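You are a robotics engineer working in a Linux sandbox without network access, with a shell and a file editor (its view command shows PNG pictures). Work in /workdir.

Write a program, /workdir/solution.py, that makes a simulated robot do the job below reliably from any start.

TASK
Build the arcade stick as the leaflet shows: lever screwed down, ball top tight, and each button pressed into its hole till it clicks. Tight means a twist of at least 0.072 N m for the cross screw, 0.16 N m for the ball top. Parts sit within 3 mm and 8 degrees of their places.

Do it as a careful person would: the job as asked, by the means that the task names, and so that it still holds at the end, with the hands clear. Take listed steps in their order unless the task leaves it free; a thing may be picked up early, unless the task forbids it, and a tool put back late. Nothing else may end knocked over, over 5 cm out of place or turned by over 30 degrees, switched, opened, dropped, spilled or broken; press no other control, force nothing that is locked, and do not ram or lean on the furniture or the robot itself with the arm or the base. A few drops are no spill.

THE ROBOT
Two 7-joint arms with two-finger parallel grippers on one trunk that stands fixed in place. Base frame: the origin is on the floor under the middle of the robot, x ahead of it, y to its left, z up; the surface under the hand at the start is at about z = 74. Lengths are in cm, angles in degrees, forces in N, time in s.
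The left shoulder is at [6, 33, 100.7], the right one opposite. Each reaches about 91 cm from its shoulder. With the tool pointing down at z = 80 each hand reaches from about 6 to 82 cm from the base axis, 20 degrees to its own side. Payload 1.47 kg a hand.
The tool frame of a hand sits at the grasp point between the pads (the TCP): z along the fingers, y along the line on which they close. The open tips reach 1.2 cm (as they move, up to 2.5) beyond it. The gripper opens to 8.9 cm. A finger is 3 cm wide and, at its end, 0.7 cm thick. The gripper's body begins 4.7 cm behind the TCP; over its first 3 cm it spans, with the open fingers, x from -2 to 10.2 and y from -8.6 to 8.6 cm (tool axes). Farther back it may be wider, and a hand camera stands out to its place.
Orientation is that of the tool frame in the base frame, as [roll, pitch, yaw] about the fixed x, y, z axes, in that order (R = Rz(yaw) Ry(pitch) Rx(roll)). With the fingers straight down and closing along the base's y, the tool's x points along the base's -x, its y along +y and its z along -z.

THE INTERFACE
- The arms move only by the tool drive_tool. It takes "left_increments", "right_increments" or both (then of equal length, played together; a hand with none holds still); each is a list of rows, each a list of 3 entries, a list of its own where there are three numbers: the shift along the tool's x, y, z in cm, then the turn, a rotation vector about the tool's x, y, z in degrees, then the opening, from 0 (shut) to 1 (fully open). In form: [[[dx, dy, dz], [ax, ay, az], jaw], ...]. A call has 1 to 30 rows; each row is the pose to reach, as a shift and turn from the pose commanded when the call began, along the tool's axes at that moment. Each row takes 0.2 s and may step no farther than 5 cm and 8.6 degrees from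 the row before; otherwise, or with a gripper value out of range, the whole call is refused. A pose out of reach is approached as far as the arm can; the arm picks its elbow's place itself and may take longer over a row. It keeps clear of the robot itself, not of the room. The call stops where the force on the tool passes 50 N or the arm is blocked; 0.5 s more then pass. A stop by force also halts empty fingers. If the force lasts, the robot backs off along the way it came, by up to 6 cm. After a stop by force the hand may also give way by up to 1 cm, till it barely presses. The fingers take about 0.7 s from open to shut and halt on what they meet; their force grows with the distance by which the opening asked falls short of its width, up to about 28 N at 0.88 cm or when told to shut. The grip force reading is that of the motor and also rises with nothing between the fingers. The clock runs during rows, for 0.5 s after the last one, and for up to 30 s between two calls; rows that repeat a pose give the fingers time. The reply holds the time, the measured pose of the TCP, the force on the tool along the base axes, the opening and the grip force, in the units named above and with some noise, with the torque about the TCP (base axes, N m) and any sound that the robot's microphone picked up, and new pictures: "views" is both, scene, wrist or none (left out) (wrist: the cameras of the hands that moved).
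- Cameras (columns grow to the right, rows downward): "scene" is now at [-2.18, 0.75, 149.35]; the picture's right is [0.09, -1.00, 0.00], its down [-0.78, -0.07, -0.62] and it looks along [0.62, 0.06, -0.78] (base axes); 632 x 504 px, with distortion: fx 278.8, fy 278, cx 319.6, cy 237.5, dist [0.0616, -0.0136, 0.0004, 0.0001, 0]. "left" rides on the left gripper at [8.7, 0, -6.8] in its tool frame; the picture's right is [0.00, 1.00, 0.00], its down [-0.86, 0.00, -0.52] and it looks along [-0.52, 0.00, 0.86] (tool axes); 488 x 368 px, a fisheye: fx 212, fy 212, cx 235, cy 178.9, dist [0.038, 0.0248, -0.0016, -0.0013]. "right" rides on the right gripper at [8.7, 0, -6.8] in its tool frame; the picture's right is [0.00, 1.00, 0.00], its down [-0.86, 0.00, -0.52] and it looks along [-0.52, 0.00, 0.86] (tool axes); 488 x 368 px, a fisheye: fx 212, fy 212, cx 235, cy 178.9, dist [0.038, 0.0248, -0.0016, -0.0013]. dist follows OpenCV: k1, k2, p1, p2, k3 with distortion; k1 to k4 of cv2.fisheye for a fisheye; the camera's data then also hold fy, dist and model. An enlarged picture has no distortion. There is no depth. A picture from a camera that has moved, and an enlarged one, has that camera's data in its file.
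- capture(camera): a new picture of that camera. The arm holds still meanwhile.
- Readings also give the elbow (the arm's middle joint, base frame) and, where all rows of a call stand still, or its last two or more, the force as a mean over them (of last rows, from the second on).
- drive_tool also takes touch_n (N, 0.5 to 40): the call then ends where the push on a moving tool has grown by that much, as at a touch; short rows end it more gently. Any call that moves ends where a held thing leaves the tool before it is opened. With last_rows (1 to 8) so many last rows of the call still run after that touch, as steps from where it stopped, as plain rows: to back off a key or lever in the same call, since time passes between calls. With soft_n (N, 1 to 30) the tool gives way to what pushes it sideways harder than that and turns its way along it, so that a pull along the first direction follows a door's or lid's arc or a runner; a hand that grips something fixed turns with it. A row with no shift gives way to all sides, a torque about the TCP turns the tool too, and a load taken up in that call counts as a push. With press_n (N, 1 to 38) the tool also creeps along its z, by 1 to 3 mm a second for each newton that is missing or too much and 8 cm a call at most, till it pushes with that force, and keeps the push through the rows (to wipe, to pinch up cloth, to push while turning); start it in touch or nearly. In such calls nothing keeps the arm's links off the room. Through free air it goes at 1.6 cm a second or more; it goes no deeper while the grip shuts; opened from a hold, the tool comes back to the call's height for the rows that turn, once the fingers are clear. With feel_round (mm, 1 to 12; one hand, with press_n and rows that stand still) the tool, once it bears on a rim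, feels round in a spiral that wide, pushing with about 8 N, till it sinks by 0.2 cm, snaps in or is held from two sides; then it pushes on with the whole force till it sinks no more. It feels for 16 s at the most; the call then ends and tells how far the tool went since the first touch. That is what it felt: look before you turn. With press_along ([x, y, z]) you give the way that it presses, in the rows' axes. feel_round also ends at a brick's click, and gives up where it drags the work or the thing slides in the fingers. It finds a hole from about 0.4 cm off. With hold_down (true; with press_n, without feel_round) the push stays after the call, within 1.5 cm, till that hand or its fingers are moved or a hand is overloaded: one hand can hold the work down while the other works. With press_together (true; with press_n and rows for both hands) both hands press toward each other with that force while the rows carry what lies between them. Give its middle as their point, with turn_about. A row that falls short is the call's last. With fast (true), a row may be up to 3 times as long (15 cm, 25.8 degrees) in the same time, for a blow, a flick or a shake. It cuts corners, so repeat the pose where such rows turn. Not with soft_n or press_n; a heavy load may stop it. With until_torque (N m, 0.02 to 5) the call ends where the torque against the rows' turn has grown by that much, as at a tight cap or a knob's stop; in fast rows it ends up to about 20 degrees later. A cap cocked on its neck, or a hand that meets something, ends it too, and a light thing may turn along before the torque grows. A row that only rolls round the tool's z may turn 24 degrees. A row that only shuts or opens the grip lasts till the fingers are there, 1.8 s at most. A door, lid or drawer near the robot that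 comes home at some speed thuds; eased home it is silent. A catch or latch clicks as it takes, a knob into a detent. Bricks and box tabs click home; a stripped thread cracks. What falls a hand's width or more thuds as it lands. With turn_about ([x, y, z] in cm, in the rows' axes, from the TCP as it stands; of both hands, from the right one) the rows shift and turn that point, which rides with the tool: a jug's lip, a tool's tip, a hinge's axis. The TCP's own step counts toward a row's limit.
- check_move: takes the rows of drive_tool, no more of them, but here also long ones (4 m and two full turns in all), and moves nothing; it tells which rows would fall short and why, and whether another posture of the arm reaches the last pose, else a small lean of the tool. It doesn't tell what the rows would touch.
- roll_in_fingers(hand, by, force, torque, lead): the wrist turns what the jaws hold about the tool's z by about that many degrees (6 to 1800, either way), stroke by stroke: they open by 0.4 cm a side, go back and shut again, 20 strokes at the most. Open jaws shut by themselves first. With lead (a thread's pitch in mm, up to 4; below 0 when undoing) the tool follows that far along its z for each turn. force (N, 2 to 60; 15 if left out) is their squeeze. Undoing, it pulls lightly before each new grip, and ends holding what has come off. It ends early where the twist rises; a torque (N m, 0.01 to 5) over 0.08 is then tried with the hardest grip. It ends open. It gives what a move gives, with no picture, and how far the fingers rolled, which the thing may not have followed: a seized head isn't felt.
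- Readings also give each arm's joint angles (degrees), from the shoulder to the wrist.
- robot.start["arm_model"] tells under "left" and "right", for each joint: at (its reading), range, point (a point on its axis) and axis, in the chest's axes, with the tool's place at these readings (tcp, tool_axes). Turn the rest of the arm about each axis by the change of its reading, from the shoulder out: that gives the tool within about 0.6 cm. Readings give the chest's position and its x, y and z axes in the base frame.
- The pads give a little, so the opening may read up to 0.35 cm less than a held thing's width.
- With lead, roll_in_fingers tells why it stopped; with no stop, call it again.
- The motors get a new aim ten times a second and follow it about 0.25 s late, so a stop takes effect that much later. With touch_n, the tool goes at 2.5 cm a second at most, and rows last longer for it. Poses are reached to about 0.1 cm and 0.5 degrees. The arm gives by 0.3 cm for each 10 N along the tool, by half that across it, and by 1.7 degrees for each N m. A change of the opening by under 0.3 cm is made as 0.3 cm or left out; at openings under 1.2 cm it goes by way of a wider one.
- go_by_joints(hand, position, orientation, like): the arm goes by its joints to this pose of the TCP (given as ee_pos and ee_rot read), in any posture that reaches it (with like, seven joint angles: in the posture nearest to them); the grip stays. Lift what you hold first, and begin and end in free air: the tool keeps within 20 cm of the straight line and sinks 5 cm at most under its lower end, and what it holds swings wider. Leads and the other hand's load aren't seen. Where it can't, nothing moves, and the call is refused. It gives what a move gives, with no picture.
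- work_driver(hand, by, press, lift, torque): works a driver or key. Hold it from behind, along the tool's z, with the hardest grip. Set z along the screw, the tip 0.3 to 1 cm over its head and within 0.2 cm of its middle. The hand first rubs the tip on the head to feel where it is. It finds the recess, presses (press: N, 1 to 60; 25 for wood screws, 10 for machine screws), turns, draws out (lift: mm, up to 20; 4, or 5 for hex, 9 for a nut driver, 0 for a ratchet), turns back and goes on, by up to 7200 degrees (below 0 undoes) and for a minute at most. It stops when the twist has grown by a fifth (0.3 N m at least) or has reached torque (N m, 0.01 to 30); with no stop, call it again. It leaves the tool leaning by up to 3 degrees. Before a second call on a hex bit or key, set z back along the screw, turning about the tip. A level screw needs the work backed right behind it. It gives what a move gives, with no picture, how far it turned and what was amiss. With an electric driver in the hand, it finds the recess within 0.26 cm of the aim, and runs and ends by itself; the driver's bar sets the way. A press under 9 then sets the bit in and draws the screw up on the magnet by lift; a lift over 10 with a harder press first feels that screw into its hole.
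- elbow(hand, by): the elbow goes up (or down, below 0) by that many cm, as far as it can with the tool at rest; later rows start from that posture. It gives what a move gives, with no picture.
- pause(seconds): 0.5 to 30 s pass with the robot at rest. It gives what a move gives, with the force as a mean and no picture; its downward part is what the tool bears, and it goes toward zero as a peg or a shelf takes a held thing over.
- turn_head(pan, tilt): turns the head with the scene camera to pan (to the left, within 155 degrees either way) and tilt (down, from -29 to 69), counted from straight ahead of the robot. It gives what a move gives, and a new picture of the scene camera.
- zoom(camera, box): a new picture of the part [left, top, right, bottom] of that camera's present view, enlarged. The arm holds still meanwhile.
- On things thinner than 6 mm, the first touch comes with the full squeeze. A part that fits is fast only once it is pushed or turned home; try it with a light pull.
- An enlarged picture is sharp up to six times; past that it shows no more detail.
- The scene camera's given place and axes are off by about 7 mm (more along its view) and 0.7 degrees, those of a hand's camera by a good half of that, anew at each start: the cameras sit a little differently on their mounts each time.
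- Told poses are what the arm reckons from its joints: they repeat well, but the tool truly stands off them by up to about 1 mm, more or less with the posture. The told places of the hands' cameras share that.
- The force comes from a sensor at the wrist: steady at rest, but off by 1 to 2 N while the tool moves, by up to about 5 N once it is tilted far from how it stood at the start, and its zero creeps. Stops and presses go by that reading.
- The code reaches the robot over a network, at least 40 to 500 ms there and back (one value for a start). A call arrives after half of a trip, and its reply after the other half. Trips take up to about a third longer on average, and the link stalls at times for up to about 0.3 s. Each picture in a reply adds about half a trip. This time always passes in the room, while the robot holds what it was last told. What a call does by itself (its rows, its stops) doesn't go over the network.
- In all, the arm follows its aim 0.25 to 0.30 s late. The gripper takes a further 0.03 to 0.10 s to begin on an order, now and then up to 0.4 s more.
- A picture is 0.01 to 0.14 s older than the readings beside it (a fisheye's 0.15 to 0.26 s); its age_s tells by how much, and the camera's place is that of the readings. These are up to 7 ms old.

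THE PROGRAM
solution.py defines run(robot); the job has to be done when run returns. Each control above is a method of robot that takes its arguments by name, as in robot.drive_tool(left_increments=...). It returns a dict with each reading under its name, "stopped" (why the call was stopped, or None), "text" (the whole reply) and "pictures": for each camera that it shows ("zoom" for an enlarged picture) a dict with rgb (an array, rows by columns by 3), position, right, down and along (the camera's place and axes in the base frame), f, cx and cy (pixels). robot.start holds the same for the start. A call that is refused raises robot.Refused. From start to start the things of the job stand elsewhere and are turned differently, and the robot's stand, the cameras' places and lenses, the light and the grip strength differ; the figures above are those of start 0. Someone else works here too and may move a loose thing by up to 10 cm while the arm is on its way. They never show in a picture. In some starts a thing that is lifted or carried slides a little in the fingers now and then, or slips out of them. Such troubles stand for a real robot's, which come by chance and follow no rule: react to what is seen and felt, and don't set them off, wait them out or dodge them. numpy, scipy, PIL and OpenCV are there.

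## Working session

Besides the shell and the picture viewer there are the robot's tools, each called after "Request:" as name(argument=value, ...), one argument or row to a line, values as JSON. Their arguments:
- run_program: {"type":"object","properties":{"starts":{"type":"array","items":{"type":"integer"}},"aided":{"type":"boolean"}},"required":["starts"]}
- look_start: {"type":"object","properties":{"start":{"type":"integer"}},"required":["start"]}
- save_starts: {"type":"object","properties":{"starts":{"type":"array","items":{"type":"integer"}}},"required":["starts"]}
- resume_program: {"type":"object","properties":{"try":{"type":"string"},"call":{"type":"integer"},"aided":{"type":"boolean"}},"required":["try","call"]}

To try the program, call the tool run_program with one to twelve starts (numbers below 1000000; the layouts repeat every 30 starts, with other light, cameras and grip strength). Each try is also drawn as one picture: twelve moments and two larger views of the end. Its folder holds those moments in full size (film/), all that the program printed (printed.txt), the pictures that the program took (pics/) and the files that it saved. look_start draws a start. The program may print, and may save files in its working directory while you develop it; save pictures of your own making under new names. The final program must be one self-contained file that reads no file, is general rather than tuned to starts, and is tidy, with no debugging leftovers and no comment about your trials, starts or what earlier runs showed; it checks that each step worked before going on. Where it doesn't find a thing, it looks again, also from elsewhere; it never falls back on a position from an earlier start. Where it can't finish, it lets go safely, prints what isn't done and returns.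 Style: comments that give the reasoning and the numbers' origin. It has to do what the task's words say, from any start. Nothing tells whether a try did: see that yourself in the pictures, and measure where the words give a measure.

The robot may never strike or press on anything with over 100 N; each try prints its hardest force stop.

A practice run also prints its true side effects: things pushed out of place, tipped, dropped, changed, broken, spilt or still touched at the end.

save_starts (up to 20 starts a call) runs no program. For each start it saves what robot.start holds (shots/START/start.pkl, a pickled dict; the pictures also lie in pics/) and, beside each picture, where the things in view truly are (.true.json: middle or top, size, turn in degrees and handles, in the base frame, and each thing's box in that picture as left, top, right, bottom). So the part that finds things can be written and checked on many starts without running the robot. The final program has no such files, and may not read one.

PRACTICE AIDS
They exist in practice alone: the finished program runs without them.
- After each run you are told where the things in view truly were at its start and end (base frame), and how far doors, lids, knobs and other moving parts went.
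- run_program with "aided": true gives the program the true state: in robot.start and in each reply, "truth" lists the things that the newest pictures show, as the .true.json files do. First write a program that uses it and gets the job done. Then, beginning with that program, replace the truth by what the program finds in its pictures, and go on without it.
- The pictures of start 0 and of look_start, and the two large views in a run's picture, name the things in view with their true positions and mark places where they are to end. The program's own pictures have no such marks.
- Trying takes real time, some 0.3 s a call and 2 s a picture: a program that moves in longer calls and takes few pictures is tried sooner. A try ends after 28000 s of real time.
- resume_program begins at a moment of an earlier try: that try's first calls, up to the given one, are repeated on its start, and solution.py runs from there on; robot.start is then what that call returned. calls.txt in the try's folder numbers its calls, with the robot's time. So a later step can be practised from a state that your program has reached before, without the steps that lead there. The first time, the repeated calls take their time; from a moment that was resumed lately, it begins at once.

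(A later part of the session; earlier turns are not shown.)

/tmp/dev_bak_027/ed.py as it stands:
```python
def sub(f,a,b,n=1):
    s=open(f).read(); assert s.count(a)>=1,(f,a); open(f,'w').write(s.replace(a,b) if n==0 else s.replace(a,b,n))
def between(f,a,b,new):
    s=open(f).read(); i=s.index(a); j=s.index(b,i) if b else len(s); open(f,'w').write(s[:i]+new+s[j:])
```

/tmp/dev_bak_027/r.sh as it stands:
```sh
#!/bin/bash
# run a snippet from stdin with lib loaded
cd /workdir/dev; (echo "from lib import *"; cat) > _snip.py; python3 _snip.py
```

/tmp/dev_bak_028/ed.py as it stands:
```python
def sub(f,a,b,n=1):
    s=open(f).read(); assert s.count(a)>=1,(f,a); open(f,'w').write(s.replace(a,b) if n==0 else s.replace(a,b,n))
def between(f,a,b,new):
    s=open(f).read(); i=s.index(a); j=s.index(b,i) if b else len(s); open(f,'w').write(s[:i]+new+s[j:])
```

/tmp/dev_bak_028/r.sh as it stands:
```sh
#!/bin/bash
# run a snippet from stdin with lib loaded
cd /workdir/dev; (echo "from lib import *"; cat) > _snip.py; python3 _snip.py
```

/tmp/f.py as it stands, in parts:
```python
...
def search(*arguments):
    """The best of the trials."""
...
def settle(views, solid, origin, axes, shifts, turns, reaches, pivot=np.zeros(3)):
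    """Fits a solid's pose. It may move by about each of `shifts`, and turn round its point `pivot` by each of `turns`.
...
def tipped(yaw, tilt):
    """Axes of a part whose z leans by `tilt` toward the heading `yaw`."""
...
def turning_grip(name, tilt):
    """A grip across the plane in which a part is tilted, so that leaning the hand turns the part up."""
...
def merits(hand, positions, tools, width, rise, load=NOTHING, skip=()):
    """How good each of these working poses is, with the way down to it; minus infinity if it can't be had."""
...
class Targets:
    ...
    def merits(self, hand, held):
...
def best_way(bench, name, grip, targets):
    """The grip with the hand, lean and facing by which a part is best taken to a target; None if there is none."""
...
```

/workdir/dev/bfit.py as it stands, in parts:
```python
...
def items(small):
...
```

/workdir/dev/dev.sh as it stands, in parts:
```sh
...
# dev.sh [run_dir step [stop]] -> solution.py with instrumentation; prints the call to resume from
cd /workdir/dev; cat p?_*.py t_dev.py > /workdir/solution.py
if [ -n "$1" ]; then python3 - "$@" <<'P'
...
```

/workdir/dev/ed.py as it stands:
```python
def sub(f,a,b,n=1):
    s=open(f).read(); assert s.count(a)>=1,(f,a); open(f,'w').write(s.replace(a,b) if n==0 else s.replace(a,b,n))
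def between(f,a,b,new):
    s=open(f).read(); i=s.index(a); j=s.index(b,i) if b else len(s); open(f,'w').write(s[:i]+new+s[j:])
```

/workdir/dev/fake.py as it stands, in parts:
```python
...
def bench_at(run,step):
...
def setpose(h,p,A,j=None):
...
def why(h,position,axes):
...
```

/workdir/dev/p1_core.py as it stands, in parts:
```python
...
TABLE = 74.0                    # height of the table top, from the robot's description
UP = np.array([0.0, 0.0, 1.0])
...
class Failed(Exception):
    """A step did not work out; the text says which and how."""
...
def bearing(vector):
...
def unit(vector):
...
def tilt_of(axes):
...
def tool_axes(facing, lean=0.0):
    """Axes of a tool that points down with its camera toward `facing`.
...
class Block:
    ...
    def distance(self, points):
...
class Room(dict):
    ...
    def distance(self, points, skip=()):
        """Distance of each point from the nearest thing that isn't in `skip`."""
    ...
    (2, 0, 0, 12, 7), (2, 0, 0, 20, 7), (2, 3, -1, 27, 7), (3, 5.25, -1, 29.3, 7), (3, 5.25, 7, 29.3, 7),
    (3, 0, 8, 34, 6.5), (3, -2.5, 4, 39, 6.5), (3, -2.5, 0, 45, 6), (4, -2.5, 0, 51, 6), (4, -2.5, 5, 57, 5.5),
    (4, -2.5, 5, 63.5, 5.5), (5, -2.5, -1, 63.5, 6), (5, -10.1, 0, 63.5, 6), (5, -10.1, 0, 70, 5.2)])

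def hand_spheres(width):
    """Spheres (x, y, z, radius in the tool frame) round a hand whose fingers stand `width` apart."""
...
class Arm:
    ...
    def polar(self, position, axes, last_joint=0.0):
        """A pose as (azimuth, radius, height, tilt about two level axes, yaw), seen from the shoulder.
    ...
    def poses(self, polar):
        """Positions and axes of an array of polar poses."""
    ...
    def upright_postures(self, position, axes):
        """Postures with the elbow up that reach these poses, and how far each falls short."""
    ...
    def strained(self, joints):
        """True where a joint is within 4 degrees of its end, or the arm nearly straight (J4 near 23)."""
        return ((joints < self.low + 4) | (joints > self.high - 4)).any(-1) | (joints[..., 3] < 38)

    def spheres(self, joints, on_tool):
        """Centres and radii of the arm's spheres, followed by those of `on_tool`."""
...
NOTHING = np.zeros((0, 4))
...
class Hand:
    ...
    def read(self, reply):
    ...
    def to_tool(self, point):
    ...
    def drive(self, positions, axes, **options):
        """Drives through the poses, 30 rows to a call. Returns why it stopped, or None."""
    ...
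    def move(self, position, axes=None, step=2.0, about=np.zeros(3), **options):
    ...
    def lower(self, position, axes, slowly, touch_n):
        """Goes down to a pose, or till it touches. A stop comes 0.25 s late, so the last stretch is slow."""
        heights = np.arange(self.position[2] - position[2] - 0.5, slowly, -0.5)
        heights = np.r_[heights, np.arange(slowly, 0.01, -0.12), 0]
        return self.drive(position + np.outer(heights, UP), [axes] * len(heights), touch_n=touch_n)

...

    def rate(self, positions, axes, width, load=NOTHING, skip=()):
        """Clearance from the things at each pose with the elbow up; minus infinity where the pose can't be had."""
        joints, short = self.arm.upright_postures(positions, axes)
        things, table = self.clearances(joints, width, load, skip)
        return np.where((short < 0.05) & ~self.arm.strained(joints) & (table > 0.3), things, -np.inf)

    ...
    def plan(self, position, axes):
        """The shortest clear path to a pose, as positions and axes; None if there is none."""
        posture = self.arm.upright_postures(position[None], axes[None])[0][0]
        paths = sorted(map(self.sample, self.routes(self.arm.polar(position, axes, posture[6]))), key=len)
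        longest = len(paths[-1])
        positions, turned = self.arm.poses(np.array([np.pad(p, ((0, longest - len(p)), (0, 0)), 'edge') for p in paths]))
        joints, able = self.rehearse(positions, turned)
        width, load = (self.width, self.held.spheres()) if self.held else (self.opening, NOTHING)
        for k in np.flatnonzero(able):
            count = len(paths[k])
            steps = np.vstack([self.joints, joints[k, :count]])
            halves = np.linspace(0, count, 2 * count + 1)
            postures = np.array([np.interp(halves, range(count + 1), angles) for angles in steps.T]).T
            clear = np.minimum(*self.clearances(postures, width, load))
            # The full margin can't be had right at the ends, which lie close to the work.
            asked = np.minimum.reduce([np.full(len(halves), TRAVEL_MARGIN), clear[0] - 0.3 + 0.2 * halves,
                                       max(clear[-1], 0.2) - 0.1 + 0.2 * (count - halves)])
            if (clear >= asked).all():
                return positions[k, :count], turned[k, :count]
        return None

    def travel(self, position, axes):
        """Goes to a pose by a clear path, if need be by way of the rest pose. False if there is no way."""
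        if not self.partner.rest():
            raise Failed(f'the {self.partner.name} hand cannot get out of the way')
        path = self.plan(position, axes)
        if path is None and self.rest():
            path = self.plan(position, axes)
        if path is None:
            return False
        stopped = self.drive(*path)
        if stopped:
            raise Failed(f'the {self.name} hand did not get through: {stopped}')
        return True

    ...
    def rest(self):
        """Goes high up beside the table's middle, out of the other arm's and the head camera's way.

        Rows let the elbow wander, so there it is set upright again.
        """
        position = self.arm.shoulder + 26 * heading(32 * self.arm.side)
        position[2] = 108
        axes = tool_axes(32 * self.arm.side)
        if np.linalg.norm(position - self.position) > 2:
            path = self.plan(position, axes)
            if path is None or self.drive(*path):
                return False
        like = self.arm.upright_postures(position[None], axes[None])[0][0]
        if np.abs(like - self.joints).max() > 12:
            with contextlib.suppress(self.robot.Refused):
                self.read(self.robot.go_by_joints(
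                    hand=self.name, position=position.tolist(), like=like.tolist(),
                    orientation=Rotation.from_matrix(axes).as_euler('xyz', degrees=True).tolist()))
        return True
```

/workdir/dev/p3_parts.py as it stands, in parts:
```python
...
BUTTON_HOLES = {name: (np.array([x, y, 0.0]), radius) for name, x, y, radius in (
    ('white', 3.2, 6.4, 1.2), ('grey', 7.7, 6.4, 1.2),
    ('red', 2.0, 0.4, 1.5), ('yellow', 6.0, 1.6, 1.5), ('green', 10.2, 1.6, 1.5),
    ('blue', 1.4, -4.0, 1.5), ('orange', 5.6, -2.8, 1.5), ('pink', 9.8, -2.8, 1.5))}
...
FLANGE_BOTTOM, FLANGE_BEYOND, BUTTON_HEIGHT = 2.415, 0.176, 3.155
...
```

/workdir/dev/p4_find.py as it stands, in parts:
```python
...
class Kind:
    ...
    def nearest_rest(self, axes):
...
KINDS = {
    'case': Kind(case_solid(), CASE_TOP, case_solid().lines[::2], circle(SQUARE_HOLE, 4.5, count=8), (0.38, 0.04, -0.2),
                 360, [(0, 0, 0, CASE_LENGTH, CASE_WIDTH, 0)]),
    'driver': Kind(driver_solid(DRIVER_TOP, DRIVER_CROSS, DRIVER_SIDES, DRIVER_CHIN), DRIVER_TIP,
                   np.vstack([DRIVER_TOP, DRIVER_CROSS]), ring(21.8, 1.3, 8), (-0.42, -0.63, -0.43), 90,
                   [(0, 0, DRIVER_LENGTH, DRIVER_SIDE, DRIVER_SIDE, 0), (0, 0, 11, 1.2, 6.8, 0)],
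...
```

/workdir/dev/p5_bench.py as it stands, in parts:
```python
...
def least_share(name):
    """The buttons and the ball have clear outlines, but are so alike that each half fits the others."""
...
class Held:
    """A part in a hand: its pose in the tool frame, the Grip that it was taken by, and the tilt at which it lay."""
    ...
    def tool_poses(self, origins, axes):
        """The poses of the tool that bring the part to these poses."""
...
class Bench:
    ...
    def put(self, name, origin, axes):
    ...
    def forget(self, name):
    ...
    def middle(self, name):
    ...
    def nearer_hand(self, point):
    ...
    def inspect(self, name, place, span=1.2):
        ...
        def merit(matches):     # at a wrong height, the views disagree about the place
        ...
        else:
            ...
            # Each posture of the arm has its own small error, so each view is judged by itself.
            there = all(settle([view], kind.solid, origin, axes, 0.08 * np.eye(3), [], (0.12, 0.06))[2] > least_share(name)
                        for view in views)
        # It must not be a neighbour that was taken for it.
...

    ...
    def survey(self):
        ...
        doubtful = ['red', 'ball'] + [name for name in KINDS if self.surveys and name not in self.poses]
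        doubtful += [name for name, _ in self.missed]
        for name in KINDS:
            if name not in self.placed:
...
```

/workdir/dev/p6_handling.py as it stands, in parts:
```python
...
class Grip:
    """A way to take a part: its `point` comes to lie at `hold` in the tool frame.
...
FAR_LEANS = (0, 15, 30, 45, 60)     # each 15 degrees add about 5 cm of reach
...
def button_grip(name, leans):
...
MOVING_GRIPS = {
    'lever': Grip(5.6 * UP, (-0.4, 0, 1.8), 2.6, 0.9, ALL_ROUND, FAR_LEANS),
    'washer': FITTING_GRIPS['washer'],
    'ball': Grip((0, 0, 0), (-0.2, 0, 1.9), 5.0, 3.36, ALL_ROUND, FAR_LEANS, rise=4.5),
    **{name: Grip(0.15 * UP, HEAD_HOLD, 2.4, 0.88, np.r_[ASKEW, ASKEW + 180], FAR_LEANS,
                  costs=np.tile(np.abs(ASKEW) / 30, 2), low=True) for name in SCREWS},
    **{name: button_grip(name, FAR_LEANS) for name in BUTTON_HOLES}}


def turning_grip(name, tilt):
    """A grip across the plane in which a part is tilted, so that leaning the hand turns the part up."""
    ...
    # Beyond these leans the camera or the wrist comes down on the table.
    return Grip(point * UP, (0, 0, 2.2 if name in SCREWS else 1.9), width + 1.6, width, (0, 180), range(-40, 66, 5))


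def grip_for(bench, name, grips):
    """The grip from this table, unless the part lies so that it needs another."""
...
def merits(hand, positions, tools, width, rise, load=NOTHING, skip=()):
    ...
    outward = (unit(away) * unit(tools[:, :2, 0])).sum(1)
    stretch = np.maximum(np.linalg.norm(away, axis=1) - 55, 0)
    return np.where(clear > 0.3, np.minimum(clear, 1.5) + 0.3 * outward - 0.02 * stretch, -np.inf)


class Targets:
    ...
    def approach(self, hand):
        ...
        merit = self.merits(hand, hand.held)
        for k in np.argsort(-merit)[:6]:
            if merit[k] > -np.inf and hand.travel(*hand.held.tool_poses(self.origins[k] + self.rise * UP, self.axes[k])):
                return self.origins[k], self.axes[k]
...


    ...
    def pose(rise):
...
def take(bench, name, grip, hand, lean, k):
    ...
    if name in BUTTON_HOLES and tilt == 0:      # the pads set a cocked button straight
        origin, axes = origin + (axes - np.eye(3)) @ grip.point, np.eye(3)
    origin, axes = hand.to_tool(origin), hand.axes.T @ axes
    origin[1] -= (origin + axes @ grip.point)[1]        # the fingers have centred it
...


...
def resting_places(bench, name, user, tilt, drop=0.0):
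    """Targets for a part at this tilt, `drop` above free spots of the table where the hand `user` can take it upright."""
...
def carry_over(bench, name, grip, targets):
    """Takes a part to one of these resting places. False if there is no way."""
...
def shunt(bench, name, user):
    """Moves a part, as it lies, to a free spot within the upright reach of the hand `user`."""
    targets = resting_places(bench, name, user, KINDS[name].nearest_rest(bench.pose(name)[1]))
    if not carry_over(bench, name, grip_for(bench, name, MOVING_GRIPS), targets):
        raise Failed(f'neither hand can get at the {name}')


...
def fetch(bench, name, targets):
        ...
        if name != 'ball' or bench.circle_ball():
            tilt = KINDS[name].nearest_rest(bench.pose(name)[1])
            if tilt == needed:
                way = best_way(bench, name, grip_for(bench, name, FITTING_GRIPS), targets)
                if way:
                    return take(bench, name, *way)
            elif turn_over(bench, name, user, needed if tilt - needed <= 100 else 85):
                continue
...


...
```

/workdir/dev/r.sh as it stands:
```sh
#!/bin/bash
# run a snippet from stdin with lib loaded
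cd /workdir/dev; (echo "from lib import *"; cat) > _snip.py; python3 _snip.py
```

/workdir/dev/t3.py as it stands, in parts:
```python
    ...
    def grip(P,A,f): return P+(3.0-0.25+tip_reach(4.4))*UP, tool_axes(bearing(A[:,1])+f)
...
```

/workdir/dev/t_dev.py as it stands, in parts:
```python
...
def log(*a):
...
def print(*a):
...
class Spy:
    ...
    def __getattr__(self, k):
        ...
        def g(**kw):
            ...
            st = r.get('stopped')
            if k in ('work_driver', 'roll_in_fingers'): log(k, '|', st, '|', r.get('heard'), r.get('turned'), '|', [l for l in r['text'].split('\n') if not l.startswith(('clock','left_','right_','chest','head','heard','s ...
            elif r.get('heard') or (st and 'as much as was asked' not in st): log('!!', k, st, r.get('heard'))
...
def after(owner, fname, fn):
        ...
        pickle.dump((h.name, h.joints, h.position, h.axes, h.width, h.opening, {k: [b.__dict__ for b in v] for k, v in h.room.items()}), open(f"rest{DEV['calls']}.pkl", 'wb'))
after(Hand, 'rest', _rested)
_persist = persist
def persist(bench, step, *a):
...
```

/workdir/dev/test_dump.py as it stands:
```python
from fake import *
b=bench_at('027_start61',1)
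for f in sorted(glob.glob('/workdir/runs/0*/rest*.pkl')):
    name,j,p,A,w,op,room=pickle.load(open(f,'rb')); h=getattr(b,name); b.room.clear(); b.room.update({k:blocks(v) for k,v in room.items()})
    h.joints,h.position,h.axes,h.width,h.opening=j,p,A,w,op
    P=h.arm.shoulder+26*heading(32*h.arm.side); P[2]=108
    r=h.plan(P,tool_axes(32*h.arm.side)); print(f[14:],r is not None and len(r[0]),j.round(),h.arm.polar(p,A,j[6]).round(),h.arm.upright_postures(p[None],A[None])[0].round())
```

```bash
cd /workdir/dev && python3 - <<'E'
from ed import *
sub('p1_core.py','''        """True where a joint is within 4 degrees of its end, or the arm nearly straight (J4 near 23)."""
        return ((joints < self.low + 4) | (joints > self.high - 4)).any(-1) | (joints[..., 3] < 38)''','''        """True where a joint is within 4 degrees of its end, or the arm nearly straight (J4 near 23) or folded."""
        return ((joints < self.low + 4) | (joints > self.high - 4)).any(-1) | (joints[..., 3] < 38) | (joints[..., 3] > 168)''')
sub('p1_core.py','''            path = self.plan(position, axes)
            if path is None or self.drive(*path):
                return False
''','''            path = self.plan(position, axes)
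            if path is None:
                # The robot gets out of postures that the rehearsal can't, and the hand came down from above.
                self.move(self.position + 6 * UP, tool_axes(bearing(self.axes[:, 1]) - 90), touch_n=5)
                path = self.plan(position, axes)
            if path is None or self.drive(*path):
                return False
''')
sub('p6_handling.py','for k in np.argsort(-merit)[:6]:\n            if merit[k] > -np.inf and hand.travel(*hand.held','for k in np.argsort(-merit)[:12]:\n            if merit[k] > -np.inf and hand.travel(*hand.held')
sub('p5_bench.py','''            there = all(settle([view], kind.solid, origin, axes, 0.08 * np.eye(3), [], (0.12, 0.06))[2] > least_share(name)
                        for view in views)''','''            alone = [settle([view], kind.solid, search(view, kind.solid, [(origin, axes)], 0.3, 0.05)[1], axes,
                            0.08 * np.eye(3), [], (0.12, 0.06)) for view in views]
            there = all(share > least_share(name) for _, _, share in alone)''')
sub('p5_bench.py','''        doubtful += [name for name, _ in self.missed]
''','''        doubtful += [name for name, _ in self.missed] + [name for name, (_, axes) in self.poses.items() if tilt_of(axes) > 30]
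''')
E
grep -n "RESULT\|LAID\|Setback\|FLIP\|LAY\|STEP" /workdir/runs/029_start1{00,05,11}/log.txt | cut -c18-220
```

```text
_start100/log.txt:1:[0 0s] STEP survey (real 0)
_start100/log.txt:8:[104 204s] STEP t_fetch ball (real 161)
_start100/log.txt:27:[151 327s] Setback: the right hand cannot get out of the way.
_start100/log.txt:44:[249 524s] RESULT ball {'name': 'ball top', 'centre': [36.1, 6.0, 75.7], 'size': [3.5, 3.4, 3.4], 'yaw': 101.0, 'tilt': 0, 'foot_top_z': [74.0, 77.4]}
_start100/log.txt:45:[249 524s] STEP t_lay blue 85 (real 420)
_start100/log.txt:51:[270 578s] LAID {'name': 'blue push button', 'centre': [35.7, 17.6, 75.6], 'size': [3.3, 3.3, 3.1], 'yaw': -120.0, 'tilt': 85, 'foot_top_z': [73.3, 77.8]}
_start100/log.txt:52:[270 578s] STEP t_lay white 180 (real 469)
_start100/log.txt:65:[306 661s] FLIP True
_start100/log.txt:66:[306 661s] LAID {'name': 'white push button', 'centre': [47.9, -36.2, 75.6], 'size': [2.7, 2.7, 3.1], 'yaw': 170.0, 'tilt': 180, 'foot_top_z': [74.0, 77.1]}
_start100/log.txt:67:[306 661s] STEP t_lay grey 85 (real 548)
_start100/log.txt:72:[314 682s] Setback: the grey has slipped out of the fingers.
_start100/log.txt:81:[390 830s] Setback: neither hand can get at the grey.
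_start100/log.txt:93:[490 1035s] Setback: neither hand can get at the grey.
_start100/log.txt:103:[570 1198s] Setback: neither hand can get at the grey.
_start100/log.txt:114:[662 1387s] Setback: neither hand can get at the grey.
_start105/log.txt:1:[0 0s] STEP survey (real 0)
_start105/log.txt:8:[106 212s] STEP t_fetch ball (real 160)
_start105/log.txt:19:[127 260s] Setback: the left hand cannot get out of the way.
_start105/log.txt:34:[245 488s] Setback: the ball is nowhere to be seen.
_start105/log.txt:63:[413 838s] RESULT ball {'name': 'ball top', 'centre': [54.0, -36.1, 75.7], 'size': [3.5, 3.4, 3.4], 'yaw': -30.0, 'tilt': 0, 'foot_top_z': [74.0, 77.4]}
_start105/log.txt:64:[413 838s] STEP t_lay blue 85 (real 674)
_start105/log.txt:68:[422 863s] Setback: the blue cannot be carried to its place.
_start105/log.txt:80:[528 1078s] Setback: the blue cannot be carried to its place.
_start105/log.txt:92:[601 1227s] Setback: the blue cannot be carried to its place.
_start105/log.txt:104:[706 1441s] Setback: the blue cannot be carried to its place.
_start111/log.txt:1:[0 0s] STEP survey (real 0)
_start111/log.txt:8:[104 243s] STEP t_fetch ball (real 178)
_start111/log.txt:33:[168 418s] RESULT ball {'name': 'ball top', 'centre': [36.1, 6.1, 75.7], 'size': [3.5, 3.4, 3.4], 'yaw': -123.0, 'tilt': 0, 'foot_top_z': [74.0, 77.4]}
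_start111/log.txt:34:[168 418s] STEP t_lay blue 85 (real 302)
_start111/log.txt:38:[176 439s] Setback: the blue cannot be carried to its place.
_start111/log.txt:50:[255 636s] Setback: the blue cannot be carried to its place.
_start111/log.txt:62:[327 810s] Setback: the blue cannot be carried to its place.
_start111/log.txt:74:[407 1008s] Setback: the blue cannot be carried to its place.
_start111/log.txt:86:[480 1182s] Setback: the blue cannot be carried to its place.
_start111/log.txt:98:[559 1376s] Setback: the blue cannot be carried to its place.
```

```bash
cd /workdir/dev && python3 - <<'E'
from ed import *
sub('p6_handling.py','''    targets = resting_places(bench, name, user, KINDS[name].nearest_rest(bench.pose(name)[1]))
    if not carry_over(bench, name, grip_for(bench, name, MOVING_GRIPS), targets):
        raise''','''    tilt = KINDS[name].nearest_rest(bench.pose(name)[1])
    grips, targets = [grip_for(bench, name, MOVING_GRIPS)], resting_places(bench, name, user, tilt)
    if name in BUTTON_HOLES and tilt == 85:
        grips.append(END_TO_END)
    if not any(carry_over(bench, name, grip, targets) for grip in grips):
        raise''')
sub('p6_handling.py','''    **{name: button_grip(name, FAR_LEANS) for name in BUTTON_HOLES}}
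''','''    **{name: button_grip(name, FAR_LEANS) for name in BUTTON_HOLES}}
# A button that has rolled up against something can only be taken by its ends.
END_TO_END = Grip(BUTTON_HEIGHT / 2 * UP, (-0.8, 0, 1.7), 4.4, BUTTON_HEIGHT, (90, 270), (-20, *FAR_LEANS))
''')
E
./dev.sh
```

```text
built
```

Request:
run_program(
  starts=[100,105,111],
  aided=true,
)

```text
start 100: the program ran to its end; ended at 1353 s after 633 calls; force stops 0; side effects: stick white is still touched; picture: runs/030_start100/film.png
truly, at the start (base frame, cm): arcade stick case middle [52.9, -5.6, 76.6], turned -109.0 degrees; joystick lever middle [53.6, 21.2, 77.7], turned 152.0 degrees; dust washer middle [75.9, 22.0, 76.9], turned -78.0 degrees; ball top middle [74.4, 34.7, 75.6], turned 37.0 degrees; pink push button middle [37.9, -32.7, 75.6], turned -60.0 degrees; white push button middle [48.0, -30.5, 75.6], turned 48.0 degrees; green push button middle [67.2, -35.1, 75.6], turned -30.0 degrees; blue push button middle [64.3, -26.3, 75.6], turned 92.0 degrees; red push button middle [57.1, -42.9, 75.6], turned 107.0 degrees; grey push button middle [72.8, -26.9, 75.6], turned -121.0 degrees; orange push button middle [58.9, -50.6, 75.6], turned -6.0 degrees; yellow push button middle [54.1, -27.6, 75.6], turned 17.0 degrees; electric cross screwdriver middle [51.4, 34.7, 89.9], turned -105.0 degrees; way bar (green end pushed in: it drives in; red: o middle [50.9, 34.8, 84.8], slid to 0.5 (shut -0.5, open 0.5); electric cross screwdriver shaft middle [51.4, 34.7, 79.5], turned to -0.0 degrees (shut 0.0, open 360.0); tool block middle [51.5, 34.7, 77.5], turned -105.0 degrees
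truly, at the end (base frame, cm): arcade stick case middle [52.9, -5.6, 76.6], turned -109.0 degrees; joystick lever middle [53.6, 21.2, 77.7], turned 152.0 degrees; dust washer middle [75.9, 22.0, 76.9], turned -78.0 degrees; cross screw middle [75.7, -7.0, 74.3], turned 12.0 degrees; ball top middle [36.0, 6.1, 75.7], turned -75.0 degrees; pink push button middle [37.9, -32.7, 75.6], turned -60.0 degrees; white push button middle [36.0, -3.1, 79.6], turned -82.0 degrees; green push button middle [67.2, -35.1, 75.6], turned -30.0 degrees; blue push button middle [35.8, 17.9, 75.6], turned -121.0 degrees; red push button middle [57.1, -42.9, 75.6], turned 107.0 degrees; grey push button middle [72.8, -26.9, 75.6], turned -121.0 degrees; orange push button middle [58.9, -50.6, 75.6], turned -6.0 degrees; yellow push button middle [54.1, -27.6, 75.6], turned 17.0 degrees; way bar (green end pushed in: it drives in; red: o middle [50.9, 34.8, 84.8], slid to 0.5 (shut -0.5, open 0.5); electric cross screwdriver shaft middle [51.4, 34.7, 79.5], turned to -0.0 degrees (shut 0.0, open 360.0); tool block middle [51.5, 34.7, 77.5], turned -105.0 degrees
truly, parts that move: way bar (green end pushed in: it drives in; red: o slides from -5 (shut) to 5 (open) mm: 5 at the start, 5 to 5 on the way, 5 at the end; electric cross screwdriver shaft turns from 0 (shut) to 360 (open) degrees: -0 at the start, -0 to -0 on the way, -0 at the end
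Setback: the white cannot be carried to its place.
Setback: the white cannot be carried to its place.
Setback: the white cannot be carried to its place.
Setback: the white cannot be carried to its place.
Setback: the white cannot be carried to its place.
Setback: the white cannot be carried to its place.

start 105: the program ran to its end; ended at 1618 s after 769 calls; force stops 0; side effects: none; picture: runs/030_start105/film.png
truly, at the start (base frame, cm): arcade stick case middle [69.2, -3.9, 76.6], turned 91.0 degrees; joystick lever middle [48.3, 10.8, 77.7], turned 94.0 degrees; dust washer middle [74.8, 26.7, 76.9], turned -94.0 degrees; ball top middle [74.8, 38.1, 75.6], turned 139.0 degrees; pink push button middle [45.5, -0.8, 75.6], turned -108.0 degrees; white push button middle [64.2, -30.5, 75.6], turned -67.0 degrees; green push button middle [73.9, -41.7, 75.6], turned 17.0 degrees; blue push button middle [49.9, -12.5, 75.6], turned 145.0 degrees; red push button middle [45.5, -46.0, 75.6], turned 65.0 degrees; grey push button middle [37.7, -21.7, 75.6], turned -153.0 degrees; orange push button middle [55.0, 2.3, 75.6], turned -115.0 degrees; yellow push button middle [39.5, -27.4, 75.6], turned -38.0 degrees; electric cross screwdriver middle [54.2, 31.5, 89.9], turned -108.0 degrees; way bar (green end pushed in: it drives in; red: o middle [53.8, 31.7, 84.8], slid to 0.5 (shut -0.5, open 0.5); electric cross screwdriver shaft middle [54.3, 31.5, 79.5], turned to -0.0 degrees (shut 0.0, open 360.0); tool block middle [54.3, 31.5, 77.5], turned -108.0 degrees
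truly, at the end (base frame, cm): 
truly, parts that move: way bar (green end pushed in: it drives in; red: o slides from -5 (shut) to 5 (open) mm: 5 at the start, 5 to 5 on the way, 5 at the end; electric cross screwdriver shaft turns from 0 (shut) to 360 (open) degrees: -0 at the start, -0 to -0 on the way, -0 at the end
Setback: the blue cannot be carried to its place.
Setback: the grey cannot be carried to its place.
Setback: the grey cannot be carried to its place.
Setback: the grey cannot be carried to its place.
Setback: the grey cannot be carried to its place.
Setback: the right hand cannot get out of the way.

start 111: the program ran to its end; ended at 1416 s after 576 calls; force stops 0; side effects: stick blue is still touched; picture: runs/030_start111/film.png
truly, at the start (base frame, cm): arcade stick case middle [61.3, -1.7, 76.6], turned -88.0 degrees; joystick lever middle [82.1, 38.5, 77.7], turned -122.0 degrees; dust washer middle [70.1, 24.2, 76.9], turned -78.0 degrees; ball top middle [65.5, 34.7, 75.6], turned 81.0 degrees; pink push button middle [65.9, -22.5, 75.6], turned -178.0 degrees; white push button middle [45.1, -35.9, 75.6], turned 41.0 degrees; green push button middle [63.0, -35.2, 75.6], turned 26.0 degrees; blue push button middle [75.0, -9.2, 75.6], turned -71.0 degrees; red push button middle [52.0, -29.4, 75.6], turned -135.0 degrees; grey push button middle [73.3, -20.1, 75.6], turned -45.0 degrees; orange push button middle [46.0, -10.3, 75.6], turned -150.0 degrees; yellow push button middle [75.9, -1.4, 75.6], turned 5.0 degrees; electric cross screwdriver middle [56.3, 30.0, 89.9], turned -57.0 degrees; way bar (green end pushed in: it drives in; red: o middle [56.0, 29.8, 84.8], slid to 0.5 (shut -0.5, open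 0.5); electric cross screwdriver shaft middle [56.4, 30.1, 79.5], turned to -0.0 degrees (shut 0.0, open 360.0); tool block middle [56.4, 30.1, 77.5], turned -57.0 degrees
truly, at the end (base frame, cm): arcade stick case middle [61.3, -1.7, 76.6], turned -88.0 degrees; dust washer middle [70.1, 24.2, 76.9], turned -78.0 degrees; ball top middle [36.1, 6.0, 75.7], turned -93.0 degrees; pink push button middle [65.9, -22.5, 75.6], turned -178.0 degrees; white push button middle [45.1, -35.9, 75.6], turned 41.0 degrees; green push button middle [63.0, -35.2, 75.6], turned 26.0 degrees; blue push button middle [36.0, -5.9, 79.5], turned -1.0 degrees; red push button middle [52.0, -29.4, 75.6], turned -135.0 degrees; grey push button middle [73.3, -20.1, 75.6], turned -45.0 degrees; orange push button middle [46.0, -10.3, 75.6], turned -150.0 degrees; yellow push button middle [75.9, -1.4, 75.6], turned 5.0 degrees; way bar (green end pushed in: it drives in; red: o middle [56.0, 29.8, 84.8], slid to 0.5 (shut -0.5, open 0.5); electric cross screwdriver shaft middle [56.4, 30.1, 79.5], turned to -0.0 degrees (shut 0.0, open 360.0); tool block middle [56.4, 30.1, 77.5], turned -57.0 degrees; electric cross screwdriver middle [56.3, 30.0, 89.9], turned -57.0 degrees
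truly, parts that move: way bar (green end pushed in: it drives in; red: o slides from -5 (shut) to 5 (open) mm: 5 at the start, 5 to 5 on the way, 5 at the end; electric cross screwdriver shaft turns from 0 (shut) to 360 (open) degrees: -0 at the start, -0 to -0 on the way, -0 at the end
Setback: the spot for the ball is not free.
Setback: the blue cannot be carried to its place.
Setback: the blue cannot be carried to its place.
Setback: the blue cannot be carried to its place.
Setback: the blue cannot be carried to its place.
Setback: the blue cannot be carried to its place.
```

```bash
cd /workdir && sed -n 9,50p runs/030_start111/log.txt | cut -c1-150; ls runs/030_start111/s*.pkl runs/030*/rest*
```

```text
[106 246s]  sight l ball #8 q 0.85 err [ 0.06 -0.08  0.09] tilt 0.0/118
[109 253s]  sight l ball #9 q 0.85 err [-0.02 -0.05  0.07] tilt 0.0/118
[109 253s]  circle True err [-0.02 -0.05  0.07] tilt 123.0/118 104
[112 263s]  sight l ball #10 q 0.90 err [-0.02 -0.09  0.06] tilt 123.0/118
[115 269s]  grip ball l lean 20 reach 59 w 3.45 at [65.24 35.23 77.42]
[118 283s]   lower touch off [ 0.   -0.03  0.36] F [ 0.5 -0.7 -0.8]
[120 286s]  set down [36.42  5.69 81.55]
[123 294s]  sight l ball #11 q 0.85 err [ 0.15  0.12 -0.01] tilt 85.0/84
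[126 302s]  sight l ball #12 q 0.90 err [-0.02  0.09 -0.01] tilt 85.0/84
[129 311s]  sight l ball #13 q 0.98 err [ 0.01 -0.   -0.03] tilt 85.0/84
[129 311s]  circle True err [ 0.01 -0.   -0.03] tilt 87.0/84 147
[134 330s]  sight r ball #14 q 0.85 err [ 0.11 -0.04 -0.  ] tilt 87.0/84
[137 336s]  grip ball r lean -20 reach 49 w 3.45 at [35.46  6.48 77.52]
[140 348s] !! drive_tool stopped in row 16 (right hand): the arm was blocked (forearm on something outside); the commanded pose is now the measured on
[140 348s]   lower touch off [-0.    0.05  1.72] F [ 0.5 -0.3  0.4]
[141 350s]  set down [35.76  4.29 81.83]
[141 350s] Setback: the spot for the ball is not free.
[144 361s]   lower touch off [ 0.01 -0.08  0.35] F [-0.4 -0.2  0.1]
[146 364s]  set down [36.4   6.39 81.56]
[186 440s]  sight l driver #15 q 0.53 err [-0.07  0.02  0.02] tilt 0.0/0 tip [-0.17 -0.08  0.02] yaw -0.0
[193 467s]  inspect red [ 52.32 -29.47  74.  ] True #16 q 0.87 err [ 0.09  0.02 -0.03] tilt 0.0/0
[201 489s]  inspect ball [35.9   6.02 75.66] True #17 q 0.92 err [ 0.01  0.1  -0.05] tilt 0.0/84
[207 505s]  inspect first screw [48.8   7.6  74.35] True #19 q 0.52 err [-0.06  0.07  0.06] tilt 80.0/80
[213 521s]  inspect second screw [50.5  17.8  74.35] True #21 q 0.46 err [-0.01 -0.    0.09] tilt 80.0/80
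[213 521s]  survey []
[217 534s]  sight l ball #22 q 0.96 err [-0.02  0.07  0.02] tilt 0.0/84
[220 542s]  sight l ball #23 q 0.94 err [-0.07  0.08  0.02] tilt 0.0/84
[223 550s]  sight l ball #24 q 0.96 err [-0.04 -0.01 -0.02] tilt 0.0/84
[223 550s]  circle True err [-0.04 -0.01 -0.02] tilt 87.0/84 51
[228 568s]  sight r ball #25 q 0.94 err [ 0.02 -0.01 -0.01] tilt 87.0/84
[231 574s]  grip ball r lean -20 reach 50 w 3.45 at [36.52  6.49 77.46]
[234 586s]   lower touch off [0.01 0.02 0.37] F [ 0.3 -1.   1.5]
[236 590s]  set down [35.81  4.27 80.46]
[242 610s]  sight l ball #26 q 1.00 err [ 0.17  0.16 -0.02] tilt 0.0/0
[245 618s]  sight l ball #27 q 0.92 err [-0.09  0.13 -0.02] tilt 0.0/0
[248 626s]  sight l ball #28 q 0.96 err [-0.04  0.03 -0.03] tilt 0.0/0
[248 626s]  circle True err [-0.04  0.03 -0.03] tilt 0.0/0 0
[252 638s]  sight r ball #29 q 0.96 err [0.03 0.01 0.02] tilt 0.0/0
[255 645s]  grip ball r lean 0 reach 49 w 3.45 at [36.    6.1  77.29]
[258 649s]  held ball #30 q 0.79 hold [-0.05  0.03  1.57] z [ 0.    0.01 -1.  ] err [-0.01 -0.02  0.06] tilt 0.0/0
[260 656s]   lower touch off [ 0.13 -0.03  0.37] F [-0.5 -0.6  0.4]
[262 659s]  set down [36.03  6.05 81.73]
runs/030_start105/rest765.pkl
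runs/030_start105/rest769.pkl
runs/030_start111/s00.pkl
runs/030_start111/s01.pkl
runs/030_start111/s02.pkl
```

```bash
cd /workdir/dev && ./r.sh <<'E'
from fake import *
import lib
b=bench_at('030_start111',2); name='blue'
user=b.nearer_hand(b.middle(name)); origin,axes=b.pose(name); targets=resting_places(b,name,user,85)
b.put(name,origin,tipped(bearing(origin-user.arm.shoulder),0))
way=best_way(b,name,turning_grip(name,0),targets); grip,h,lean,k=way; print(h.name,lean,k)
P,T=grip.poses(*b.pose(name),lean); setpose(h,P[k],T[k]); o,A=b.pose(name)
h.held=Held(name,grip,h.to_tool(o),h.axes.T@A,0); b.forget(name); setpose(h,P[k]+4*UP,T[k]); h.width=grip.width
m=targets.merits(h,h.held)
for i in np.argsort(-m)[:12]:
    p,t=h.held.tool_poses(targets.origins[i]+4*UP,targets.axes[i]); print(round(m[i],2),h.arm.polar(p,t).round(),h.plan(p,t) is not None)
i=m.argmax(); why(h,*h.held.tool_poses(targets.origins[i]+4*UP,targets.axes[i]))
E
```

```text
Traceback (most recent call last):
  File "/workdir/dev/_snip.py", line 7, in <module>
    way=best_way(b,name,turning_grip(name,0),targets); grip,h,lean,k=way; print(h.name,lean,k)
                                                       ^^^^^^^^^^^^^
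TypeError: cannot unpack non-iterable NoneType object
```

```bash
cd /workdir/dev && sed -n 53,58p ../runs/030_start111/log.txt | cut -c1-150; sed -n 138,143p ../runs/030_start111/calls.txt | cut -c1-200; cat > test_turn.py <<'E'
from fake import *
b=bench_at('030_start111',2); name='blue'
user=b.nearer_hand(b.middle(name)); origin,axes=b.pose(name); targets=resting_places(b,name,user,85)
for yaw in (0,40,-40,80,-80):
    b.put(name,origin,tipped(yaw+bearing(origin-user.arm.shoulder),0))
    way=best_way(b,name,turning_grip(name,0),targets)
    if way: break
if not way:
    targets=resting_places(b,name,user,0); way=best_way(b,name,grip_for(b,name,MOVING_GRIPS),targets); print('shunt')
grip,h,lean,k=way; print(yaw,h.name,lean,k)
P,T=grip.poses(*b.pose(name),lean); setpose(h,P[k],T[k]); o,A=b.pose(name)
h.held=Held(name,grip,h.to_tool(o),h.axes.T@A,0); b.forget(name); setpose(h,P[k]+4*UP,T[k]); h.width=grip.width
m=targets.merits(h,h.held)
for i in np.argsort(-m)[:6]:
    p,t=h.held.tool_poses(targets.origins[i]+4*UP,targets.axes[i]); print(round(m[i],2),h.arm.polar(p,t).round(),h.plan(p,t) is not None)
i=m.argmax(); why(h,*h.held.tool_poses(targets.origins[i]+4*UP,targets.axes[i]))
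E
python3 test_turn.py | head -24
```

```text
[264 661s] STEP t_lay blue 85 (real 729)
[267 672s]  sight r blue #32 q 0.91 err [ 0.04  0.1  -0.03] tilt 0.0/0
[270 678s]  grip blue r lean -15 reach 73 w 3.33 at [74.78 -9.52 78.47]
[271 680s]  set down [74.83 -9.53 82.5 ]
[271 680s] Setback: the blue cannot be carried to its place.
[274 693s]   lower touch off [0.01 0.   0.3 ] F [-0.4 -0.6  0.2]
138 338.5 s drive_tool
139 343.5 s drive_tool
140 348.4 s drive_tool
141 349.8 s drive_tool
142 352.3 s drive_tool
143 356.7 s drive_tool
40 right -15 1
3.73 [ 62.  58.  80. -62. -32. -62.] True
3.73 [ 22.  37.  80. -63. -31. -64.] True
3.65 [ 46.  39.  80. -63. -31. -64.] True
3.55 [ 62.  59.  80. -70.   3. -93.] True
3.47 [ 36.  35.  80. -70.   6. -95.] True
3.16 [26. 35. 80. 70.  6. 95.] True
from [  18.779   72.759   82.455    9.692  -11.449 -139.751] to [ 61.944  57.85   80.328 -62.036 -32.427 -62.404] [ 94.555  40.853 -14.15  108.688 -78.764  62.266 145.32 ]
   33 [67. 82.] ok (-2.3, 6)
   37 [73. 84.] ok (-0.3, 5)
   31 [73. 84.] IK at 2 short 0.49 [ 19.  75.  -2.  20.   2.  85. 139.] (2.9, 1)
   41 [60. 84.] ok (-0.4, 2)
   33 [60. 84.] ok (-0.4, 2)
   48 [48. 84.] ok (-0.4, 2)
   37 [48. 84.] ok (-0.4, 2)
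   55 [36. 84.] ok (-0.4, 2)
   40 [36. 84.] ok (-0.4, 2)
   40 [73. 88.] ok (3.5, 0)
   32 [73. 88.] IK at 3 short 1.08 [ 19.  64.  -2.  33.   2.  82. 139.] (3.5, 0)
   43 [60. 88.] ok (3.4, 3)
   34 [60. 88.] ok (3.3, 3)
   50 [48. 88.] ok (3.2, 3)
   38 [48. 88.] ok (3.2, 3)
   57 [36. 88.] ok (3.2, 3)
```

```bash
cd /workdir/dev && python3 - <<'E'
from ed import *
sub('p6_handling.py','''        origin, axes = origin + (axes - np.eye(3)) @ grip.point, np.eye(3)
''','''        straight = tipped(bearing(axes[:, 1]) - 90, 0)
        origin, axes = origin + (axes - straight) @ grip.point, straight
''')
E
cat > /workdir/solution.py <<'E'
def run(robot):
    s=robot.start
    print(s['right_joint angles'],s['right_ee_pos'],s['right_ee_rot'],s['right_elbow'])
    robot.turn_head(pan=-10,tilt=65)
E
```

```text
(no output)
```

Request:
resume_program(
  try="030_start111",
  call=140,
)

```text
start 111: the program ran to its end; ended at 350 s after 1 calls; force stops 0; side effects: stick ball is still touched; picture: runs/031_start111/film.png
truly, at the start (base frame, cm): arcade stick case middle [61.3, -1.7, 76.6], turned -88.0 degrees; joystick lever middle [82.1, 38.5, 77.7], turned -122.0 degrees; dust washer middle [70.1, 24.2, 76.9], turned -78.0 degrees; ball top middle [65.5, 34.7, 75.6], turned 81.0 degrees; pink push button middle [65.9, -22.5, 75.6], turned -178.0 degrees; white push button middle [45.1, -35.9, 75.6], turned 41.0 degrees; green push button middle [63.0, -35.2, 75.6], turned 26.0 degrees; blue push button middle [75.0, -9.2, 75.6], turned -71.0 degrees; red push button middle [52.0, -29.4, 75.6], turned -135.0 degrees; grey push button middle [73.3, -20.1, 75.6], turned -45.0 degrees; orange push button middle [46.0, -10.3, 75.6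], turned -150.0 degrees; yellow push button middle [75.9, -1.4, 75.6], turned 5.0 degrees; electric cross screwdriver middle [56.3, 30.0, 89.9], turned -57.0 degrees; way bar (green end pushed in: it drives in; red: o middle [56.0, 29.8, 84.8], slid to 0.5 (shut -0.5, open 0.5); electric cross screwdriver shaft middle [56.4, 30.1, 79.5], turned to -0.0 degrees (shut 0.0, open 360.0); tool block middle [56.4, 30.1, 77.5], turned -57.0 degrees
truly, at the end (base frame, cm): arcade stick case middle [61.3, -1.7, 76.6], turned -88.0 degrees; joystick lever middle [82.1, 38.5, 77.7], turned -122.0 degrees; dust washer middle [70.1, 24.2, 76.9], turned -78.0 degrees; cross screw middle [49.1, 7.6, 74.3], turned -2.0 degrees; cross screw middle [50.7, 17.7, 74.3], turned -147.0 degrees; ball top middle [36.0, 6.1, 77.2], turned -85.0 degrees; pink push button middle [65.9, -22.5, 75.6], turned -178.0 degrees; white push button middle [45.1, -35.9, 75.6], turned 41.0 degrees; green push button middle [63.0, -35.2, 75.6], turned 26.0 degrees; blue push button middle [75.0, -9.2, 75.6], turned -71.0 degrees; red push button middle [52.0, -29.4, 75.6], turned -135.0 degrees; grey push button middle [73.3, -20.1, 75.6], turned -45.0 degrees; orange push button middle [46.0, -10.3, 75.6], turned -150.0 degrees; yellow push button middle [75.9, -1.4, 75.6], turned 5.0 degrees; tool block middle [56.4, 30.1, 77.5], turned -57.0 degrees; electric cross screwdriver shaft middle [56.4, 30.1, 79.5], turned to -0.0 degrees (shut 0.0, open 360.0)
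truly, parts that move: way bar (green end pushed in: it drives in; red: o slides from -5 (shut) to 5 (open) mm: 5 at the start, 5 to 5 on the way, 5 at the end; electric cross screwdriver shaft turns from 0 (shut) to 360 (open) degrees: -0 at the start, -0 to -0 on the way, -0 at the end
[-10.0, 56.8, 31.0, 143.4, -55.3, -50.4, -29.2] [35.78, 4.28, 77.89] [179.9, -67.1, 82.8] [32.99, -35.01, 113.0]
```

```bash
cd /workdir/dev && ./r.sh <<'E'
from fake import *
b=bench_at('030_start111',1); h=b.right
j=np.array([-10.0, 56.8, 31.0, 143.4, -55.3, -50.4, -29.2]); p=np.array([35.78, 4.28, 77.89]); A=Rotation.from_euler('xyz',[179.9, -67.1, 82.8],degrees=True).as_matrix()
u=h.arm.upright_postures(p[None],A[None])[0]; print(u.round())
for q in (j,u):
    c,r=h.arm.spheres(q,hand_spheres(3.4)); print((c[0,:,2]-TABLE-r)[:22].round(1)); print(c[0,9:14].round(1))
E
ls /workdir/runs/031_start111/pics; python3 mont.py /tmp/a.jpg 1 600 /workdir/runs/031_start111/pics/*scene.png
```

```text
[[  32.   22.    3.  144.  126.   58. -169.]]
[26.3 30.7 32.8 32.4 29.  23.6 20.4 17.4 12.2  5.3 -0.4  1.8  7.5  5.7  4.1  4.1  4.1  4.6  4.6  5.5  2.   3. ]
[[ 35.3 -24.3  84.8]
 [ 33.1 -21.9  79.1]
 [ 28.  -20.1  81.8]
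 [ 32.9 -18.3  87.5]
 [ 33.6 -12.4  84.9]]
[30.8 38.2 43.6 44.9 44.7 41.9 37.7 32.4 26.6 20.4 14.  14.6  7.5  5.8  4.2  4.2  4.2  4.7  4.7  5.5  2.1  3.1]
[[ 25.7 -15.9  99.9]
 [ 26.9 -15.   93.5]
 [ 32.8 -15.3  94.6]
 [ 32.9 -18.3  87.5]
 [ 33.6 -12.4  85. ]]
175_scene.json
175_scene.png
```

```bash
cd /workdir/dev && python3 - <<'E'
from ed import *
sub('p1_core.py','''(4, -2.5, 5, 57, 5.5),
    (4, -2.5, 5, 63.5, 5.5),''','''(4, -2.5, 5, 57, 6),
    (4, -2.5, 5, 63.5, 6.8),''')
sub('p1_core.py','''        heights = np.arange(self.position[2] - position[2] - 0.5, slowly, -0.5)
''','''        if not self.may_sink(self.joints, self.position[2] - position[2])[0]:
            raise Failed(f'the {self.name} arm would come down on something')
        heights = np.arange(self.position[2] - position[2] - 0.5, slowly, -0.5)
''')
sub('p1_core.py','''    def rate(self, positions''','''    def may_sink(self, joints, by):
        """For each posture, whether the arm can go down by that much. The wrist may have come to lie either way round."""
        centres, radii = self.arm.spheres(joints, NOTHING)
        centres = centres - by * UP
        return (np.minimum(self.room.distance(centres), centres[..., 2] - TABLE) > radii).all(1)

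    def rate(self, positions''')
sub('p1_core.py','''        for k in np.flatnonzero(able):
''','''        for k in np.flatnonzero(able & self.may_sink(joints[:, -1], 4.5)):      # most ways end 4 above the work
''')
sub('p6_handling.py','''    stretch = np.maximum(np.linalg.norm(away, axis=1) - 55, 0)
    return np.where(clear > 0.3, np.minimum(clear, 1.5) + 0.3 * outward - 0.02 * stretch, -np.inf)''','''    stretch = np.maximum(np.linalg.norm(away, axis=1) - 55, 0)
    # Leaning outward by over 20 degrees takes the wrist through its straight posture, where it may flip.
    flip = np.maximum((unit(away) * tools[:, :2, 2]).sum(1) - 0.35, 0)
    return np.where(clear > 0.3, np.minimum(clear, 1.5) + 0.3 * outward - 0.02 * stretch - 3 * flip, -np.inf)''')
sub('p6_handling.py','range(-40, 66, 5))','range(-40, 61, 5))')
E
python3 test_plan.py 2 200; python3 test_dump.py | tail -2; python3 test_turn.py | head -8; ./dev.sh
```

```text
False True left 48 85.5 facing -97 lean 30 [  -9.   18.    2.  115.   32.   61. -128.]
False True right 35 85.5 facing -41 lean 50 [-15. -22.  31. 167. -84.  30. 134.]
False True left 36 85.5 facing 52 lean 20 [  4. -17.   6. 158. -30.  32.  83.]
False True right 29 81.5 facing 55 lean 60 [  -2.   -5.  -34.  166.   76.   60. -159.]
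True False right 35 81.5 facing 68 lean 50 [  26.   13.  -77.  151.   74.   66. -151.]
False True left 29 81.5 facing -115 lean -30 [ 15. -20.  15. 168. -47.  35. -60.]
False True left 45 81.5 facing -5 lean 40 [-25.  11.   2. 161. -11. -32.   2.]
Counter({(True, True): 193, (False, True): 6, (True, False): 1}) 27.09311532974243
030_start105/rest765.pkl False [  55.   37.  -44.   90. -153.  -63.  -18.] [ 27.  46.  88.  -0.  -0. 176.] [[  26.    4.    1.  128.   -0.   48. -175.]]
030_start105/rest769.pkl False [  32.   28.   -8.   83. -175.  -68. -175.] [ 27.  46.  94.   0.  -0. 351.] [[ 27.  -1.  -0. 123.   0.  58.   8.]]
40 right -15 1
3.55 [ 62.  59.  80. -70.   3. -93.] True
3.53 [ 22.  37.  80. -63. -31. -64.] True
3.48 [ 62.  58.  80. -62. -32. -62.] True
3.47 [ 36.  35.  80. -70.   6. -95.] True
3.44 [ 46.  39.  80. -63. -31. -64.] True
3.16 [26. 35. 80. 70.  6. 95.] True
from [  18.779   72.759   82.455    9.692  -11.449 -139.751] to [ 62.25   59.266  80.328 -69.922   3.309 -92.709] [ 90.461  61.099 -11.214  70.921 -51.076  89.014 133.574]
built
```

```bash
cd /workdir/dev && python3 - <<'E'
from ed import *
between('p1_core.py','''        if np.linalg.norm(position - self.position) > 2:
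            path = self.plan''',None,'''        path = self.plan(position, axes) if np.linalg.norm(position - self.position) > 2 else ([], [])
        if path is None:
            # With its wrist flipped the arm may not get there by rows, so it rises clear and goes on by its joints.
            here = self.arm.polar(self.position, self.axes)
            for corner in (here + [0, 0, 5, 0, 0, 0], [here[0], min(here[1], 55), 108, 0, 0, here[5]]):
                if self.move(*self.arm.poses(np.array(corner)), touch_n=5):
                    return False
        elif self.drive(*path):
            return False
        like = self.arm.upright_postures(position[None], axes[None])[0][0]
        if np.abs(like - self.joints).max() > 12 and self.position[2] > 103:
            with contextlib.suppress(self.robot.Refused):
                self.read(self.robot.go_by_joints(
                    hand=self.name, position=position.tolist(), like=like.tolist(),
                    orientation=Rotation.from_matrix(axes).as_euler('xyz', degrees=True).tolist()))
        return np.linalg.norm(position - self.position) < 2
''')
sub('p1_core.py','''        for k in np.flatnonzero(able & self.may_sink(joints[:, -1], 4.5)):      # most ways end 4 above the work
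''','''        able &= self.may_sink(joints[:, -1], 4.5)       # most ways end 4 above the work
        flipped = np.abs(joints[:, -1, 4] - posture[4]) > 90
        for k in np.r_[np.flatnonzero(able & ~flipped), np.flatnonzero(able & flipped)]:
''')
sub('t_dev.py',"after(Hand, 'rest', _rested)","""after(Hand, 'rest', _rested)
after(Hand, 'travel', lambda r, h, p, A: r and abs(h.joints[4] - h.arm.upright_postures(p[None], A[None])[0][0][4]) > 90 and log(' flipped', h.name, h.joints, h.arm.polar(p, A).round()))""")
sub('t_dev.py',"            if k in ('work_driver'","            if k == 'go_by_joints' and min(h.position[0] for h in DEV['bench'].hands if h.name == kw['hand']) > 31: log(' joints from afar', kw['hand'])\n            if k in ('work_driver'")
E
./dev.sh
```

```text
built
```

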